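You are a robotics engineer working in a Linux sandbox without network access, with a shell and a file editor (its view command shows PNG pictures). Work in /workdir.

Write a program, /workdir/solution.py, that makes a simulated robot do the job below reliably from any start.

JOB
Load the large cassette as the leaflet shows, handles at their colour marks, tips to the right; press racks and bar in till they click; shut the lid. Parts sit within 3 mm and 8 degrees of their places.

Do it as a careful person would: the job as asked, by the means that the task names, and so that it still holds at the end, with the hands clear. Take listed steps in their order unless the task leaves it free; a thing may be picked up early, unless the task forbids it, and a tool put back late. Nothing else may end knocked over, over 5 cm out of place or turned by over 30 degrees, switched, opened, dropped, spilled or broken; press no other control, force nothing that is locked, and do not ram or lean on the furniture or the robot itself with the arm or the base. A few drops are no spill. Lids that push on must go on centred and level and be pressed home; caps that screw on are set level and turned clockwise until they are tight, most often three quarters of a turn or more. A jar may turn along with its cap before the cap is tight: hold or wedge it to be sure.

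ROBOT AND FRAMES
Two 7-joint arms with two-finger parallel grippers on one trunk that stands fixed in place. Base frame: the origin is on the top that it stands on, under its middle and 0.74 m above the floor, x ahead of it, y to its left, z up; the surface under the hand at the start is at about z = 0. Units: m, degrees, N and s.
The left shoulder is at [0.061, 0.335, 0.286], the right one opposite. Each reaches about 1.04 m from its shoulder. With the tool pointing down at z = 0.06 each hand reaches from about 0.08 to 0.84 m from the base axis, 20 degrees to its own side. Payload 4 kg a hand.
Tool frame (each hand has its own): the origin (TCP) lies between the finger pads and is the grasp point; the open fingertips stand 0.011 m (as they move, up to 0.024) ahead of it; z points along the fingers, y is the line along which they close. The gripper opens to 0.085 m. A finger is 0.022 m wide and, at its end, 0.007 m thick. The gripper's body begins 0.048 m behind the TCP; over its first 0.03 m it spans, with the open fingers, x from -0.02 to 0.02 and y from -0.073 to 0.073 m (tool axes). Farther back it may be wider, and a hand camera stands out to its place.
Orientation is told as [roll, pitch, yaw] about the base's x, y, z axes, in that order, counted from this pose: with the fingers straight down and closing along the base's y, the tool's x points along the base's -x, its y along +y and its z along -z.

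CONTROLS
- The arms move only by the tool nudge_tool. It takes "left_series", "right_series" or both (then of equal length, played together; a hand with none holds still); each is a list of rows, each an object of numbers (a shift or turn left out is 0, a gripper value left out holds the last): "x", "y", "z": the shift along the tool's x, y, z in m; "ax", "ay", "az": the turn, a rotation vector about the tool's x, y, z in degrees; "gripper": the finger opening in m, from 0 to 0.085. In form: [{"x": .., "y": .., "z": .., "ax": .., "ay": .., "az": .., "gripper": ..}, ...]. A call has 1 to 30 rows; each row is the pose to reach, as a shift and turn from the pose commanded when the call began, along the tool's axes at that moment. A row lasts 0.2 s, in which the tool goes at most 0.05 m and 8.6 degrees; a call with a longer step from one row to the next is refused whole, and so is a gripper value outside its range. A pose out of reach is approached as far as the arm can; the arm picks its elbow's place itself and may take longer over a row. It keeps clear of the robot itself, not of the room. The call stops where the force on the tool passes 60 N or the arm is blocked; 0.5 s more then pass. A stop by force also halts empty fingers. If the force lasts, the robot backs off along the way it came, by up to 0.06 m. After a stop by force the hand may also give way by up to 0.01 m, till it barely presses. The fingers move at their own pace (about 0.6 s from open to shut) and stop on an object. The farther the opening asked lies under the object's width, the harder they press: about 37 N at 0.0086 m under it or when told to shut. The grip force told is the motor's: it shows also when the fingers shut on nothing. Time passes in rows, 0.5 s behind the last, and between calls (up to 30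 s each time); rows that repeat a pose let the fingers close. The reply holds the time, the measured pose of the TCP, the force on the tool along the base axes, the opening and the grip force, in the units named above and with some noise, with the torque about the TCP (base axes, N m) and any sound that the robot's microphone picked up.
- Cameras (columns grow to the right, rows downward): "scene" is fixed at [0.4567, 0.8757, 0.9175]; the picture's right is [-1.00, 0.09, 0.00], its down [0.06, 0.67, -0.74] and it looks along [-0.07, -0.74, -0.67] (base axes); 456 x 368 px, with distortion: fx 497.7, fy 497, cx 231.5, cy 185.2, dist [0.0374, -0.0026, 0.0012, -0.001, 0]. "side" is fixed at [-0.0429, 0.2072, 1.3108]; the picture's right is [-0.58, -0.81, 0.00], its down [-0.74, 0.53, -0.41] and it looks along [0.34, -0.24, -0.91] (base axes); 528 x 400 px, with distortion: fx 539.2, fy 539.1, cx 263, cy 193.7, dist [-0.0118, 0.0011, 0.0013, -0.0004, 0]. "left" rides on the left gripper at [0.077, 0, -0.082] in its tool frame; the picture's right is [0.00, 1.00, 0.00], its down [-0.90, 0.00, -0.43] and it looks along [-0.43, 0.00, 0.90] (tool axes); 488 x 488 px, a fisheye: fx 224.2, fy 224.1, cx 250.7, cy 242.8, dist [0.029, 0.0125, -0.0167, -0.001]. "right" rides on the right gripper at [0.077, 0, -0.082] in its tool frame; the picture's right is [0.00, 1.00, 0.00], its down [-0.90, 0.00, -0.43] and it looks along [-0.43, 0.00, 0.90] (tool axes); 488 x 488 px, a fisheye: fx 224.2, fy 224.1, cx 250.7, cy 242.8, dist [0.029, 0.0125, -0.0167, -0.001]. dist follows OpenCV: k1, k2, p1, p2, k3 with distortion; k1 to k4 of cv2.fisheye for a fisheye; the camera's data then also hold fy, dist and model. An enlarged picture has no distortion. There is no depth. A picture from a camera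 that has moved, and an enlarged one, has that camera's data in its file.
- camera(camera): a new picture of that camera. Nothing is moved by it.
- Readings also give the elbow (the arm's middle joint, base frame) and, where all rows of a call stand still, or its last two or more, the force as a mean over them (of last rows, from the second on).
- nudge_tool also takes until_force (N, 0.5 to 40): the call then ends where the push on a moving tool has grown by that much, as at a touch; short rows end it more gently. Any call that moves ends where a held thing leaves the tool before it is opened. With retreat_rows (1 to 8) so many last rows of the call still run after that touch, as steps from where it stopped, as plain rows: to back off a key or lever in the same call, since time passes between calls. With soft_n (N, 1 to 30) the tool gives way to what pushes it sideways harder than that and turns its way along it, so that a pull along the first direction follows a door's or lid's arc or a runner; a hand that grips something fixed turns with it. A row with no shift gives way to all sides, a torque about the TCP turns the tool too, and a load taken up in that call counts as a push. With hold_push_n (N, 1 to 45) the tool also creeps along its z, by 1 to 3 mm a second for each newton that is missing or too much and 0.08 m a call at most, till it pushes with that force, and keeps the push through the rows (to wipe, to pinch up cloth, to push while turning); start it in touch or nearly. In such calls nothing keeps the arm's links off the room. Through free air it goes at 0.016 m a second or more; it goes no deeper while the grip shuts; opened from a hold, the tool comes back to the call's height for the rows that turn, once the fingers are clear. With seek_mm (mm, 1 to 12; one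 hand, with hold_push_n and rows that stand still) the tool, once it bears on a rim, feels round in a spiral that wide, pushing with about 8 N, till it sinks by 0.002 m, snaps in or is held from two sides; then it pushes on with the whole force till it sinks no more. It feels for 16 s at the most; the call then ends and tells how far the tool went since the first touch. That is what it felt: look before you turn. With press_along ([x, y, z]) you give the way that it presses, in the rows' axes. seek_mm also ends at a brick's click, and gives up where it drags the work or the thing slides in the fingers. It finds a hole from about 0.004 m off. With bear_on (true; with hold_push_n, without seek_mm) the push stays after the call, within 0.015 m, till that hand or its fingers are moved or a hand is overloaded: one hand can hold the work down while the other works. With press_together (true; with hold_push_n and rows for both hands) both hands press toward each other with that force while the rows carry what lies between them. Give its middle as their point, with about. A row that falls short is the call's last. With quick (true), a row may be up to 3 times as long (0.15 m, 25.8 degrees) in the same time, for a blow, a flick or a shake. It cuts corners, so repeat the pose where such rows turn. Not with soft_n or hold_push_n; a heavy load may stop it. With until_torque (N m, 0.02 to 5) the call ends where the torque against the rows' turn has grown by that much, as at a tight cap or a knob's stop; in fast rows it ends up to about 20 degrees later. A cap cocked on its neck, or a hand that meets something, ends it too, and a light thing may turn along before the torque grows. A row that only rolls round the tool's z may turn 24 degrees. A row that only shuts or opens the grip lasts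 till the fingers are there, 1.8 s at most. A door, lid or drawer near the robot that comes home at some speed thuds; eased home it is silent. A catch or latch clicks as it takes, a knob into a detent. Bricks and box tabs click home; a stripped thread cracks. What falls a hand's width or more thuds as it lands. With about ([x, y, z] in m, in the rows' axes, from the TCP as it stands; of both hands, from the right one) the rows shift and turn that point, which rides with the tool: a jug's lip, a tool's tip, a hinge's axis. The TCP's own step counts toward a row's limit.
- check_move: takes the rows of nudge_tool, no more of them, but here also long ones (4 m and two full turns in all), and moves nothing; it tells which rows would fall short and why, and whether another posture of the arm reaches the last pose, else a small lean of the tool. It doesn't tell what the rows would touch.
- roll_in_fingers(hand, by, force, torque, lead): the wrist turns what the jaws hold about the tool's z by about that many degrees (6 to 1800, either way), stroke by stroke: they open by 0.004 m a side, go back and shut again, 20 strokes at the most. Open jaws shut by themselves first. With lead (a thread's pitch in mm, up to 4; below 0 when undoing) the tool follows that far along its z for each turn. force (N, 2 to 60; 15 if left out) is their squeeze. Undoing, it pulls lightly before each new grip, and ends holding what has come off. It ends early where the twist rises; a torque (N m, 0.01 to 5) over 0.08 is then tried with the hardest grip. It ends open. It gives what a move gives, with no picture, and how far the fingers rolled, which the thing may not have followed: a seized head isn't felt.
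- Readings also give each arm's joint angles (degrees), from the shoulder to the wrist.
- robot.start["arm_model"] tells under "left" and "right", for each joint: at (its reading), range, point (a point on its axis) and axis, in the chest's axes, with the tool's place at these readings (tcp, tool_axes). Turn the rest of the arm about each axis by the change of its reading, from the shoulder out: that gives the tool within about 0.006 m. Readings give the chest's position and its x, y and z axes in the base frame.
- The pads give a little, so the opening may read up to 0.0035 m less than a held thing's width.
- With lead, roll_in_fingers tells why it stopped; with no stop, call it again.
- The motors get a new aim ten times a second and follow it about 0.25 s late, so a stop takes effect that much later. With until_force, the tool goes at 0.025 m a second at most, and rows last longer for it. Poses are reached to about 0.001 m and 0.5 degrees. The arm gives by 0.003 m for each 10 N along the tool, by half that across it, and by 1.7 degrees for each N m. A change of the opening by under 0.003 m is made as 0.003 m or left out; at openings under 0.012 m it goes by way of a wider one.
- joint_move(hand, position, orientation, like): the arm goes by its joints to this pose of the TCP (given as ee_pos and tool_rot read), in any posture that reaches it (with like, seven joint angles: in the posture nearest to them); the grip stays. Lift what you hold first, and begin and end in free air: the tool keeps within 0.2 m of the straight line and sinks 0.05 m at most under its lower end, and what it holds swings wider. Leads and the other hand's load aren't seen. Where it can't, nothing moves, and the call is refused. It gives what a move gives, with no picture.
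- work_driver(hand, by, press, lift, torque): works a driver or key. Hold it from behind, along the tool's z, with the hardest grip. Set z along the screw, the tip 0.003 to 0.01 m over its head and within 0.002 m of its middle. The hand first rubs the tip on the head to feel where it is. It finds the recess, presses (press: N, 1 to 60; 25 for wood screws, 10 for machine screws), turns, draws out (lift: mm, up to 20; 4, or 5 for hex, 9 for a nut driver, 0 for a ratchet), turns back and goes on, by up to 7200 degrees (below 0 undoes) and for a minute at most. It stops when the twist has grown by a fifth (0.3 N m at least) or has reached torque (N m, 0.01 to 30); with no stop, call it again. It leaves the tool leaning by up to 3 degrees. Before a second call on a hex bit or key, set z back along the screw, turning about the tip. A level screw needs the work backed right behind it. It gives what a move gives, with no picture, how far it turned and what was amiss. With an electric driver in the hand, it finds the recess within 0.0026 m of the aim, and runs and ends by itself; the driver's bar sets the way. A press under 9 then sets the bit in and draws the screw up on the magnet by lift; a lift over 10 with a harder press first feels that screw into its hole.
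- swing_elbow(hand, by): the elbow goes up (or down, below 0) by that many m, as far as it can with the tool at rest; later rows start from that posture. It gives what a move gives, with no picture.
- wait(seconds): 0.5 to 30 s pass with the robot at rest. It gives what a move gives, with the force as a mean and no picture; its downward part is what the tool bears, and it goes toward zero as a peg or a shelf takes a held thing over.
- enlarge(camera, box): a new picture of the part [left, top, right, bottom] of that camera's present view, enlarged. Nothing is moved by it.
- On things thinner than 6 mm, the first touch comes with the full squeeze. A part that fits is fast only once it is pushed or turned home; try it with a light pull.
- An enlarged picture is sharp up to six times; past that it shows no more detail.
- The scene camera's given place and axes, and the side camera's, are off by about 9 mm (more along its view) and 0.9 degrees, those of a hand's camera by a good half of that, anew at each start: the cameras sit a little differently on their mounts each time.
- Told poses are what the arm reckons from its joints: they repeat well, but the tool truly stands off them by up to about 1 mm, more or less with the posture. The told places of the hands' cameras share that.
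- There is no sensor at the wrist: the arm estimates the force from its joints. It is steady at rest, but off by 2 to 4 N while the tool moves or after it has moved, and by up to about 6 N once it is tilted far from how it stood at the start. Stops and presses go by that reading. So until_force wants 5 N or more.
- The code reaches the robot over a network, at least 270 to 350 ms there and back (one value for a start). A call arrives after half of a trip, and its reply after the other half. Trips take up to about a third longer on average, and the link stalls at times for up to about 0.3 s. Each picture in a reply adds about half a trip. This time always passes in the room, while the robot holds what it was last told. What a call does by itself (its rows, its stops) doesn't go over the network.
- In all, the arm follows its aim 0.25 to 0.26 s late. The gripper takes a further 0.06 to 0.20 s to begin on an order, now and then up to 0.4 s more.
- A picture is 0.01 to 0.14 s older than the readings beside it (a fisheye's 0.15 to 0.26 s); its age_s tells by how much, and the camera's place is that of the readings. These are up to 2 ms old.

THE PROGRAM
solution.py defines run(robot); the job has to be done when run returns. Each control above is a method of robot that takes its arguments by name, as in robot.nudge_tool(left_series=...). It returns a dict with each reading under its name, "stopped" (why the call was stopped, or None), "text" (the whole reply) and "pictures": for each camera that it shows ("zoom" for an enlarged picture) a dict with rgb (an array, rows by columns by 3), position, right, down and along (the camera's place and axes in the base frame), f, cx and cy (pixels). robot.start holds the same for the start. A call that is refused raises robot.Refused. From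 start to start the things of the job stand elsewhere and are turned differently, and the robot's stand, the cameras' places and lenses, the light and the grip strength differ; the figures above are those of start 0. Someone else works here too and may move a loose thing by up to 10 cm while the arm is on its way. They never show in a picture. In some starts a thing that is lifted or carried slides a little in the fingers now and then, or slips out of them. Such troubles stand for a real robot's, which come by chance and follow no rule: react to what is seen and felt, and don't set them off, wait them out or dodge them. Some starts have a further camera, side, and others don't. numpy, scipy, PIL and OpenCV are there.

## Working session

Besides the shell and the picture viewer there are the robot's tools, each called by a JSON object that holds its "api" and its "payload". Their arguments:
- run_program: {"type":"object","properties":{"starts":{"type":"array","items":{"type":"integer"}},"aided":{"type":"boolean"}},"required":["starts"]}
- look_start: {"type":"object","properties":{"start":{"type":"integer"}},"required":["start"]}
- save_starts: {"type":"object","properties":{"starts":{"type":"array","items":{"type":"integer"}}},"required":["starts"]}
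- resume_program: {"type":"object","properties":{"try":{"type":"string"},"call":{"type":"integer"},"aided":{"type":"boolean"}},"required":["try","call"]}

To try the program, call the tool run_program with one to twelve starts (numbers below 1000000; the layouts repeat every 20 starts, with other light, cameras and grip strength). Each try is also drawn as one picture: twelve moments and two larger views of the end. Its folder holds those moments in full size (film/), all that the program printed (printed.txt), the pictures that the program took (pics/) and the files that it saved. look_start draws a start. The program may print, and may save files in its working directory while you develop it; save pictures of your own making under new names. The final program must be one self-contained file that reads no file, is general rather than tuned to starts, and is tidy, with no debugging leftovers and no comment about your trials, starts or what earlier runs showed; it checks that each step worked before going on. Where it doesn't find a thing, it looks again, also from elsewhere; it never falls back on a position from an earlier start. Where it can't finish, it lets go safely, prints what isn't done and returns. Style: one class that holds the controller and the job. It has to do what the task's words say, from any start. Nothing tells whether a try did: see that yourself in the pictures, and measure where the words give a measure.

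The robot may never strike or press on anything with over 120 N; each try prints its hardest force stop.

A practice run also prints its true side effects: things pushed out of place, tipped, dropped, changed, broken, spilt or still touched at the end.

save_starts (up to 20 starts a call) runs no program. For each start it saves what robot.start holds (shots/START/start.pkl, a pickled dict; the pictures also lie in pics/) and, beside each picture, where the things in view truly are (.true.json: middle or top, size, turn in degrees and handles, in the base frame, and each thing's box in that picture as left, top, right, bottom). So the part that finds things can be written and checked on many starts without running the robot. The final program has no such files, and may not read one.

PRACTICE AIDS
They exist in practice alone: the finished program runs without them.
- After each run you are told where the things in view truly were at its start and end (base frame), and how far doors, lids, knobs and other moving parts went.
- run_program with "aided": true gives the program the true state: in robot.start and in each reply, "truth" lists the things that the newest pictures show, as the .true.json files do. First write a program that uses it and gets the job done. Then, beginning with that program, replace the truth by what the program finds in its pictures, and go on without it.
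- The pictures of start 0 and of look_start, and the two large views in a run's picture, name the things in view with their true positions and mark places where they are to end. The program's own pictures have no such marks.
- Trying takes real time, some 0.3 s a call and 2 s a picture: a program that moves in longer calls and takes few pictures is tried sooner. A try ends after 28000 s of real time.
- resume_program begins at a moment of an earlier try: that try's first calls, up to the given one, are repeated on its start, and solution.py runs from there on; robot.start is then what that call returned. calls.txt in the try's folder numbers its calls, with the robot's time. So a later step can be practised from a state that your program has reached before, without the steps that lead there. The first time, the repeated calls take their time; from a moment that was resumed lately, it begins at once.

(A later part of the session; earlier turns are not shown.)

View /workdir/v/a.png

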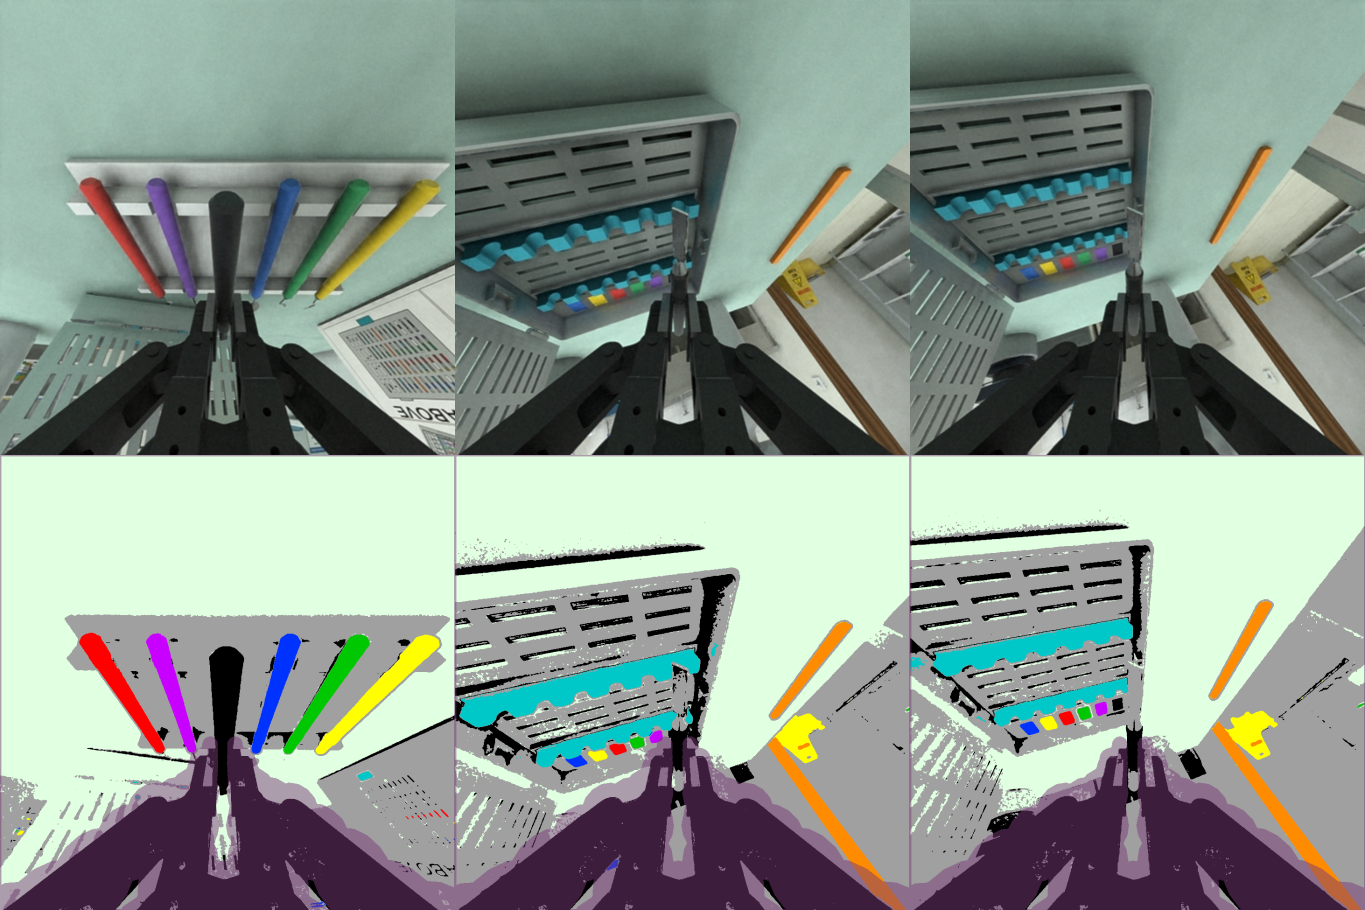

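```bash
cd /workdir; cat src/a_head.py src/b_arm.py
```

```text
"""Load the large instrument cassette as its leaflet shows, and shut the lid.

The right arm does the work, guided by its hand camera; the left arm stands aside.
Lengths are in metres, angles in degrees, and a pose is a 4 x 4 matrix.

The cassette's frame has its origin on the table, x to the right and y towards the hinge.
A part's frame has its origin in its middle and x along it (towards an instrument's tip).
"""
import itertools
import re
from types import SimpleNamespace

import cv2
import numpy as np
from scipy import ndimage
from scipy.spatial.transform import Rotation

X, Y, Z = np.eye(3)
DOWN = np.diag([-1.0, 1.0, -1.0, 1.0])

# The robot.
SHOULDER = np.array([0.06, -0.335, 0.286])
UPPER_ARM, FOREARM, HAND = 0.4208, 0.3143, 0.3095
HOME = (0.42, -0.2, 0.40)
LEFT_PARK = (0.25, 0.58, 0.40)
WIDE_OPEN = 0.085
FINGER_HALF_WIDTH = 0.011
STIFFNESS = 2800.0

# The room.
CEILING = 0.36
CELL = 0.02
ROOM_CORNER = np.array([-0.2, -1.1, 0.0])
ROOM_CELLS = (55, 85, 28)
SURVEY_SPOTS = ((0.33, 0.17), (0.33, -0.04), (0.36, -0.25), (0.33, -0.46), (0.26, -0.67))

# Hue and least saturation of each colour, once the table is balanced to TABLE_RGB.
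TABLE_RGB = np.array([0.838, 1.0, 0.919])
HUES = {"red": (3, 0.33), "orange": (30, 0.42), "yellow": (52, 0.40), "green": (141, 0.36),
        "teal": (186, 0.39), "blue": (215, 0.37), "purple": (264, 0.23)}
HANDLE_COLOURS = ("black", "purple", "green", "red", "yellow", "blue")

# The cassette.
FLOOR = 0.006
ROWS = (np.arange(6) - 2.5) * 0.025
MARK_X = -0.083
SLOTS_X = (-0.060, -0.014, 0.0, 0.014, 0.060, 0.072, 0.084)
SLOTS_Y = (-0.060, -0.020, 0.020, 0.060)
RACK_X, RACK_Z = 0.037, 0.0148
HANDLE_X, HANDLE_Z = -0.015, 0.019
BAR_Z = 0.030
HINGE = (0.0, 0.092, 0.037)
LID_OPEN = 112.0
TOOTH = 0.0144

# Handling: how far off the hand waits before it goes in, and the cost of setting a part aside.
APPROACH = 0.06
DETOUR = 7.0
ATTEMPTS = 10


def frame(shift=(0, 0, 0), turn=(0, 0, 0)):
    """Poses from shifts and rotation vectors."""
    shift, turn = np.broadcast_arrays(np.asarray(shift, float), np.asarray(turn, float))
    pose = np.zeros(shift.shape[:-1] + (4, 4))
    turns = Rotation.from_rotvec(np.radians(turn).reshape(-1, 3))
    pose[..., :3, :3] = turns.as_matrix().reshape(shift.shape + (3,))
    pose[..., :3, 3] = shift
    pose[..., 3, 3] = 1
    return pose


def inverse(pose):
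    return np.linalg.inv(pose)


def offset(origin, pose):
    """Shift and rotation vector that lead from origin to pose, along the origin's axes."""
    step = inverse(origin) @ pose
    return np.r_[step[:3, 3], Rotation.from_matrix(step[:3, :3]).as_rotvec(degrees=True)]


def moved(pose, points):
    """Points (n x 3) carried by a pose, or by each of several."""
    return np.asarray(points) @ np.swapaxes(pose[..., :3, :3], -1, -2) + pose[..., None, :3, 3]


def length(vectors):
    return np.linalg.norm(vectors, axis=-1)


def unit(vectors):
    return vectors / np.maximum(length(vectors), 1e-9)[..., None]


def wrap(angle):
    return (angle + 180) % 360 - 180


def bearing(vectors):
    return np.degrees(np.arctan2(vectors[..., 1], vectors[..., 0]))


def about(axis, angles):
    """Poses that turn about an axis."""
    return frame(turn=np.multiply.outer(angles, axis))


def roll_of(pose):
    """How far a frame is turned about its x axis, counted from z pointing up."""
    return np.degrees(np.arctan2(pose[2, 1], pose[2, 2]))


def grid(*axes):
    """All combinations of the given values, one to a row."""
    return np.stack(np.meshgrid(*axes, indexing="ij"), -1).reshape(-1, len(axes)).astype(float)


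def box(pose, middle, half, rounding=0.0):
    """A solid: a box about a point in the given frame, with a layer all round it."""
    return SimpleNamespace(pose=pose @ frame(middle), half=np.array(half), rounding=rounding)


def corners(solid, extra=0.0):
    half = solid.half + solid.rounding + extra
    return moved(solid.pose, grid((-1, 1), (-1, 1), (-1, 1)) * half)


def prism(outline, half_depth, axis):
    """A flat outline drawn out along an axis: its faces, and points along its edges."""
    count = len(outline)
    vertices = np.vstack([np.insert(outline, axis, side * half_depth, axis=1) for side in (-1, 1)])
    sides = [[i, (i + 1) % count, count + (i + 1) % count, count + i] for i in range(count)]
    rims = []
    for side in sides:
        for first, second in zip(vertices[side[:3]], vertices[side[1:]]):
            steps = int(np.ceil(length(second - first) / 0.002))
            rims.append(first + np.outer((np.arange(steps) + 0.5) / steps, second - first))
    return SimpleNamespace(vertices=vertices, rims=np.vstack(rims), half=vertices.max(0),
                           faces=sides + [list(range(count)), list(range(count, 2 * count))])


def settle(misfit, slack, noise, start):
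    """Robust least squares: values within about their slack of 0 that make misfit small."""
    slack = np.asarray(slack, float)
    values = start / slack
    for _ in range(4):
        errors = misfit(values * slack)
        slopes = np.stack([(misfit((values + 0.01 * nudge) * slack) - errors) / 0.01
                           for nudge in np.eye(len(slack))], 1)
        weighted = slopes.T * (0.1 / (noise ** 2 + errors ** 2))
        values = values - np.linalg.solve(weighted @ slopes + np.eye(len(slack)),
                                          weighted @ errors + values)
    return values * slack


def sample(image, pixels):
    """An image's values at pixels (column, row), interpolated."""
    return ndimage.map_coordinates(image, np.moveaxis(pixels[..., ::-1], -1, 0), order=1,
                                   mode="nearest")


def lookup(mask, pixels):
    """A mask's values at pixels (column, row); beyond the picture, those at its border."""
    column, row = np.moveaxis(np.rint(pixels).astype(int).clip(0, len(mask) - 1), -1, 0)
    return mask[row, column]


def grown(mask, radius):
    """A mask widened by so many pixels."""
    return cv2.distanceTransform((~mask).astype(np.uint8), cv2.DIST_L2, 3) <= radius


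ROUND = np.radians(np.arange(16) * 22.5)
NOTCH = [(-7.2, 8.8), (-5.3, 6.1), (-5.3, 4.4), (-4.6, 1.75), (-2.65, -0.2), (0, -0.9),
         (2.65, -0.2), (4.6, 1.75), (5.3, 4.4), (5.3, 6.1), (7.2, 8.8)]
RACK = prism(np.array([(78, 8.8), (78, -8.8), (-78, -8.8), (-78, 8.8)]
                      + [(1000 * row + x, z) for row in ROWS for x, z in NOTCH]) / 1000, 0.006, 1)
BAR = prism(np.array([(-86, -7), (86, -7), (86, 7), (-86, 7)]) / 1000, 0.005, 2)
HANDLE = prism(0.005 * np.c_[np.cos(ROUND), np.sin(ROUND)], 0.059, 0)
TAB = prism(np.array([(-20, -9.5), (20, -9.5), (20, 9.5), (-20, 9.5)]) / 1000, 0.002, 2)

# Points on the edges of the cassette's colour marks and floor slots, with their outward normals.
PATCHES = ([(MARK_X, row, FLOOR + 0.00035, 0.013, 0.008) for row in ROWS]
           + [(x, y, FLOOR, 0.002, 0.016) for x in SLOTS_X for y in SLOTS_Y])
EDGES = np.array([(x + side * half_x, y + share * half_y, z, side, 0, 0) if across else
                  (x + share * half_x, y + side * half_y, z, 0, side, 0)
                  for x, y, z, half_x, half_y in PATCHES for side in (-1, 1)
                  for across in (True, False)
                  for share in ((-0.7, -0.25, 0.25, 0.7) if across or half_x > 0.01 else (0,))])


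class CassetteLoader:
    """Controls the robot and does the job. A step that goes wrong raises RuntimeError."""

    def __init__(self, robot):
        self.robot = robot
        self.reading = robot.start
        self.opening = WIDE_OPEN
        self.clicked = False
        self.lens = robot.start["pictures"]["right"]
        self.mount = inverse(self.tool) @ self.told_eye(self.lens)
        self.mount_error = np.eye(4)
        self.balance = None
        self.room = None
        self.survey_views = []
        self.cassette = None
        self.cassette_in_doubt = False
        self.marks = HANDLE_COLOURS
        self.lid_angle = LID_OPEN
        self.rest = None
        self.held = None
        self.grasp = None
        self.racks = [self.new_part(f"{which} rack", "teal", RACK, RACK_Z)
                      for which in ("first", "second")]
        self.instruments = [self.new_part(f"{colour} instrument", colour, HANDLE, HANDLE_Z)
                            for colour in HANDLE_COLOURS]
        self.bar = self.new_part("holding bar", "orange", BAR, BAR_Z)
        self.parts = self.racks + self.instruments + [self.bar]

    @staticmethod
    def new_part(name, colour, shape, seat_height):
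        """A part's record; its seat is the pose in the cassette's frame where it has been put."""
        return SimpleNamespace(name=name, colour=colour, shape=shape, seat_height=seat_height,
                               pose=None, seat=None, clicked=False, done=False)

    # ------------------------------------------------------------------ moving

    def pose_of(self, hand):
        turn = Rotation.from_euler("xyz", self.reading[f"{hand}_tool_rot"], degrees=True)
        return frame(self.reading[f"{hand}_ee_pos"], turn.as_rotvec(degrees=True)) @ DOWN

    @property
    def tool(self):
        return self.pose_of("right")

    @property
    def force(self):
        return np.array(self.reading["right_ft_force"])

    def nudge(self, steps, hand="right", **options):
        """Play steps (shift and turn along the tool's axes); True if nothing stopped them."""
        rows = [dict(zip(("x", "y", "z", "ax", "ay", "az"), map(float, step))) for step in steps]
        self.reading = self.robot.nudge_tool(**{f"{hand}_series": rows}, **options)
        self.clicked |= bool(re.search("heard:.*(click|snap)", self.reading["text"]))
        return not self.reading["stopped"]

    def set_fingers(self, opening):
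        self.opening = opening
        self.reading = self.robot.nudge_tool(right_series=[{"gripper": float(opening)}])

    def follow(self, poses, hand="right"):
        """Run through up to 30 closely spaced poses in free air."""
        start = self.pose_of(hand)
        if not self.nudge([offset(start, pose) for pose in poses], hand):
            raise RuntimeError(self.reading["stopped"])
        miss = offset(poses[-1], self.pose_of(hand))
        if length(miss[:3]) > 0.006 or length(miss[3:]) > 2.5:
            raise RuntimeError("the arm fell short")

    def raise_elbow(self):
        """Swing the elbow back up if it has drifted to one side."""
        if length(self.postures(self.tool[None])[1][0] - self.reading["right_elbow"]) > 0.07:
            self.reading = self.robot.swing_elbow(hand="right", by=0.3)

    def glide(self, *goals, step=0.02):
        """Go straight from one pose to the next."""
        stops = (self.tool,) + goals
        self.follow(np.concatenate([self.line(a, b, step) for a, b in zip(stops, stops[1:])]))

    def feel(self, goal, force):
        """Go slowly towards a pose; True if the hand met something on the way."""
        steps = [offset(self.tool, pose) for pose in self.line(self.tool, goal, 0.003)]
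        return not self.nudge(steps[:30], until_force=force)

    def sink(self, depth):
        """Move the hand's aim straight down (or up, below 0), whatever it bears on."""
        return self.nudge([np.r_[-depth * self.tool[2, :3], 0, 0, 0]])

    def press(self, idle_force, limit):
        """Press down in small steps until something clicks, then ease off."""
        for _ in range(16):
            if self.clicked or self.force[2] - idle_force > limit or not self.sink(0.002):
                break
        self.sink(min(idle_force - self.force[2], 0) / STIFFNESS)

    @staticmethod
    def line(start, goal, step):
        """Evenly spaced poses from start (left out) to goal."""
        change = offset(start, goal)
        count = int(max(length(change[:3]) / step, length(change[3:]) / 7)) + 1
        steps = np.outer(np.arange(1, count + 1) / count, change)
        return start @ frame(steps[:, :3], steps[:, 3:])

    def go_home(self):
        """Rise above everything, then go by the joints into an easy posture."""
        if self.tool[2, 3] < 0.22:
            self.travel(frame((0.25 - self.tool[2, 3]) * Z) @ self.tool)
        self.glide(frame((HOME[2] - self.tool[2, 3]) * Z) @ self.tool, step=0.04)
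        joints = self.postures(frame([HOME], 180 * Z) @ DOWN)[0][0]
        self.reading = self.robot.joint_move(hand="right", position=list(HOME),
                                             orientation=[0, 0, 180], like=joints.tolist())

    def park_left_arm(self):
        start = self.pose_of("left")
        raised = frame((LEFT_PARK[2] - start[2, 3]) * Z) @ start
        self.follow(np.concatenate([self.line(start, raised, 0.04),
                                    self.line(raised, frame(LEFT_PARK) @ DOWN, 0.04)]), "left")

    # ------------------------------------------------------------------ the arm and its room

    @staticmethod
    def fingertip(opening):
        """How far the fingertips stand ahead of the grasp point."""
        return np.sqrt(0.0575 ** 2 - (opening / 2 - 0.0055) ** 2) - 0.0335

    def hand_balls(self, opening):
        """Balls (x, y, z, radius) that fill the hand, in the tool frame."""
        pad, tip = opening / 2, self.fingertip(opening)
        crank = (0.056 + 0.15 * pad, -0.066 - 0.45 * pad)
        links = [((pad + 0.0035, tip - 0.003), (pad + 0.0035, tip - 0.035), 0.0035, 0.0078, 9, 4),
                 ((pad + 0.009, tip - 0.012), (pad + 0.010, tip - 0.038), 0.005, 0.003, 5, 2),
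                 ((pad + 0.008, tip - 0.044), (pad + 0.0255, tip - 0.051), 0.008, 0.007, 3, 2),
                 ((pad + 0.0255, tip - 0.051), crank, 0.008, 0.006, 5, 2),
                 ((pad + 0.008, tip - 0.047), (0.013, -0.07), 0.009, 0.011, 4, 2),
                 (crank, (0.03, -0.085), 0.012, 0.006, 3, 2)]
        balls = [(x, side * y, z, radius)
                 for start, end, radius, reach, along, across in links
                 for y, z in np.linspace(start, end, along)
                 for x in np.linspace(-reach, reach, across) for side in (-1, 1)]
        balls += [(0, 0, z, 0.039) for z in (-0.087, -0.11, -0.135)]
        balls += [(0, 0, z, 0.048) for z in (-0.17, -0.2, -0.23, -0.26, -0.29, -0.32)]
        balls += [(0.077, 0, -0.095, 0.027), (0.05, 0, -0.12, 0.027)]
        balls += [(0.06, y, -0.17, 0.03) for y in (-0.025, 0, 0.025)]
        return np.array(balls)

    @staticmethod
    def part_balls(part, grasp):
        """Balls that fill a part that is held, in the tool frame."""
        half = part.shape.half
        radius = half[1:].mean()
        front = half[0] + (0.043 if part.shape is HANDLE else 0)
        spine = np.outer(np.linspace(radius - half[0], front - radius, 22), X)
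        return np.c_[moved(inverse(grasp), spine), np.full(len(spine), radius)]

    def lid_pose(self, angle):
        """The lid's frame: its origin on the hinge, and the tab along -y."""
        return self.cassette @ frame(HINGE, -np.multiply.outer(angle, X))

    def lid_solid(self):
        return box(self.lid_pose(self.lid_angle), (0, -0.092, 0), (0.102, 0.09, 0.002))

    def cassette_solids(self):
        solids = [box(self.cassette, (0, 0, 0.003), (0.102, 0.09, 0.003))]
        for side in (-1, 1):
            solids += [box(self.cassette, (side * 0.1003, 0, 0.0175), (0.0018, 0.09, 0.0175)),
                       box(self.cassette, (0, side * 0.0883, 0.0175), (0.102, 0.0018, 0.0175)),
                       box(self.cassette, (0, side * 0.083, 0.028), (0.011, 0.004, 0.006)),
                       box(self.cassette, (side * RACK_X, 0, 0.0085), (0.0095, 0.0815, 0.0025))]
        return solids

    def part_solids(self, part):
        if part.shape is HANDLE:
            return [box(part.pose, (0, 0, 0), (0.056, 0, 0), 0.005),
                    box(part.pose, (0.081, 0, 0), (0.021, 0.007, 0.003))]
        return [box(part.pose, (0, 0, 0), part.shape.half)]

    def loose_solids(self, without=None):
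        """The parts, the instrument rest and the cassette's tray, as far as they are known."""
        solids = [solid for part in self.parts for solid in (
            self.part_solids(part) if part.pose is not None and part is not without else ())]
        if self.rest is not None:
            solids.append(box(self.rest, (0, 0, 0.002), (0.065, 0.098, 0.002)))
            solids += [box(self.rest, (x, 0, 0.01), (0.004, 0.098, 0.01)) for x in (-0.048, 0.048)]
        return solids + (self.cassette_solids() if self.cassette is not None else [])

    def solids(self, without=None, lid=True):
        """All that is known to be in the hand's way."""
        base = np.eye(4)
        solids = [box(base, (0.3, 0, -0.5), (2, 2, 0.5)),
                  box(base, (-0.02, 0, 0.4), (0, 0, 0.4), 0.06)]
        for y in (-SHOULDER[1], SHOULDER[1]):
            solids += [box(base, (SHOULDER[0], y, 0.1), (0, 0, 0.1), 0.05),
                       box(base, (SHOULDER[0], y, 0.3), (0, 0, 0.05), 0.072)]
        if lid and self.cassette is not None:
            solids += [self.lid_solid(),
                       box(self.lid_pose(self.lid_angle), (0, -0.19, 0), (0.02, 0.01, 0.003))]
        return solids + self.loose_solids(without)

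    @staticmethod
    def distance(points, solids):
        """How far each point is from the nearest solid; below 0 inside one."""
        columns = np.ascontiguousarray(points.reshape(-1, 3).T)
        nearest = np.full(columns.shape[1], np.inf)
        for solid in solids:
            over = abs(solid.pose[:3, :3].T @ (columns - solid.pose[:3, 3:])) - solid.half[:, None]
            gap = np.sqrt((over.clip(0) ** 2).sum(0)) + over.max(0).clip(None, 0)
            nearest = np.minimum(nearest, gap - solid.rounding)
        return nearest.reshape(points.shape[:-1])

    def room_distance(self, points):
        """How far each point is from space that has not been seen to be empty."""
        if self.room is None:
            return points[..., 2] - CEILING
        cells = np.moveaxis((points - ROOM_CORNER) / CELL, -1, 0)
        return ndimage.map_coordinates(self.room, cells, order=1, mode="nearest")

    @staticmethod
    def twist(poses):
        """The hand's turn about the vertical, counted from the middle of the last joint's range."""
        wrist = poses[..., :3, 3] - HAND * poses[..., :3, 2]
        return wrap(CassetteLoader.coordinates(poses)[..., 5] - bearing(wrist - SHOULDER) - 180)

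    @staticmethod
    def coordinates(poses):
        """Tool poses as position, lean from the vertical (two values) and yaw."""
        lean = np.degrees(np.arccos(-poses[..., 2, 2].clip(-1, 1)))[..., None]
        lean = lean * unit(np.cross(-Z, poses[..., :3, 2]))
        yaw = bearing((frame(turn=-lean) @ poses @ DOWN)[..., :3, 0])
        return np.concatenate([poses[..., :3, 3], lean[..., :2], yaw[..., None]], -1)

    @staticmethod
    def poses_at(coordinates):
        lean = frame(coordinates[..., :3], coordinates[..., 3:] * (1, 1, 0))
        return lean @ frame(turn=coordinates[..., 3:] * Z) @ DOWN

    def postures(self, poses):
        """For each tool pose, the posture with the elbow up: its joint angles, elbow and cost."""
        wrist = poses[:, :3, 3] - HAND * poses[:, :3, 2] - SHOULDER
        span, heading = length(wrist), bearing(wrist)
        spread, bend = (np.degrees(np.arccos(np.clip(cosine, -1, 1))) for cosine in (
            (UPPER_ARM ** 2 + span ** 2 - FOREARM ** 2) / (2 * UPPER_ARM * span),
            (span ** 2 - UPPER_ARM ** 2 - FOREARM ** 2) / (2 * UPPER_ARM * FOREARM)))
        stoop = np.degrees(np.arccos(wrist[:, 2] / span)) - spread
        upper = about(Z, heading) @ about(Y, stoop)
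        hand = inverse(upper @ about(Y, bend)) @ poses * (-1, -1, 1, 1)
        swivel, flex = -bearing(hand[:, :3, 2]), np.degrees(np.arccos(hand[:, 2, 2].clip(-1, 1)))
        twist = self.twist(poses)
        roll = twist + wrap(-bearing(hand[:, 2, :2] * (-1, 1)) - twist)
        excess = [(0.275 - span) / 0.009, (span - 0.69) / 0.011, (abs(swivel) - 100) / 15,
                  (22 - flex) / 5, (flex - 95) / 6, (abs(roll) - 140) / 17, (12 - stoop) / 25]
        return (np.c_[heading, stoop, 0 * span, bend, swivel, flex, roll],
                SHOULDER + UPPER_ARM * upper[:, :3, 2],
                sum(np.maximum(over, 0) ** 2 for over in excess))

    def strain(self, poses, balls, solids, margin):
        """Costs of tool poses (n x 3): for the posture, for known solids and for unseen space."""
        _, elbow, posture = self.postures(poses)
        wrist = poses[:, :3, 3] - HAND * poses[:, :3, 2]
        forearm = np.stack([wrist + share * (elbow - wrist) for share in (0.2, 0.45, 0.7, 1)], 1)
        points = np.concatenate([moved(poses, balls[:, :3]), forearm], 1)
        radii = np.r_[balls[:, 3], np.full(4, 0.06)]
        gaps = self.distance(points, solids) - radii
        known = 10 * np.maximum(1 - gaps / (margin + 0.25 * radii), 0).max(1) ** 2
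        unseen = np.maximum(0.5 * margin + 1.2 * radii - self.room_distance(points), 0).max(1)
        return np.c_[posture, known, 150 * unseen]

    def easiest(self, costs, stages, margin=0.001):
        """The best candidate's index and cost; each stage is (poses, hand balls, solids)."""
        costs = costs + np.max([self.postures(poses)[2] for poses, _, _ in stages], axis=0)
        best = None, np.inf
        for chunk in np.array_split(costs.argsort(), len(costs) // 100 + 1)[:40]:
            if costs[chunk[0]] < best[1]:
                totals = costs[chunk] + sum(
                    self.strain(poses[chunk], balls, solids, margin)[:, 1:].sum(1)
                    for poses, balls, solids in stages)
                best = min(best, (chunk[totals.argmin()], totals.min()), key=lambda pair: pair[1])
        return best

    def travel(self, goal):
        """Take the hand, and what it holds, to a pose by a short, low and clear way."""
        balls = self.hand_balls(self.reading["right_grip_width"])
        if self.held:
            balls = np.r_[balls, self.part_balls(self.held, self.grasp)]
        solids = self.solids(without=self.held)
        ends = np.array([self.tool, goal])
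        start, end = self.coordinates(ends)
        twists = self.twist(ends)
        rolls = self.postures(ends)[0][:, 6]
        laps = 360 * round((self.reading["right_joint angles"][6] - rolls[0]) / 360)
        swing = twists[1] - twists[0] - laps
        end[5] = start[5] + swing + wrap(end[5] - start[5] - swing)
        allowed = self.strain(ends, balls, solids, 0.012).max(0) + 0.5
        pace = 0.03 if self.held else 0.04
        legs = {}

        def leg(a, b):
            key = tuple(np.r_[a, b].round(4))
            if key not in legs:
                count = int(max(length(b[:3] - a[:3]) / pace, abs(b[3:] - a[3:]).sum() / 7.5)) + 1
                poses = self.poses_at(np.linspace(a, b, 2 * count + 1)[1:])
                excess = self.strain(poses, balls, solids, 0.012).max(0) - allowed
                legs[key] = poses[1::2], excess.clip(0).sum()
            return legs[key]

        ring = np.radians(np.arange(0, 360, 45))
        asides = [np.zeros(6)] + [reach * np.r_[np.cos(angle), np.sin(angle), 0, 0, 0, 0]
                                  for reach in (0.07, 0.16) for angle in ring]
        routes = []
        for height, out, back in itertools.product(
                (0, 0.1, 0.14, 0.19, 0.25, 0.3, CEILING + 0.05), asides, asides):
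            route = np.array([start, start + out, end + back, end])
            route[1:3, 2] = route[1:3, 2].clip(height)
            effort = length(np.diff(route[:, :3], axis=0)).sum()
            routes.append((effort + 0.03 * (out.any() + back.any()) + bool(self.held) * height,
                           route))
        best_cost, best_route = np.inf, None
        for cost, route in sorted(routes, key=lambda entry: entry[0]):
            for first in (0, 2, 1):
                if cost < best_cost:
                    cost += 0.3 * leg(route[first], route[first + 1])[1]
            if cost < best_cost:
                best_cost, best_route = cost, route
        if best_cost > 6:
            raise RuntimeError("no clear way for the hand")
        poses = np.concatenate([leg(a, b)[0] for a, b in zip(best_route, best_route[1:])
                                if abs(a - b).max() > 1e-6] or [[goal]])
        for batch in np.array_split(poses, -(-len(poses) // 15)):
            self.follow(batch)
            self.raise_elbow()
```

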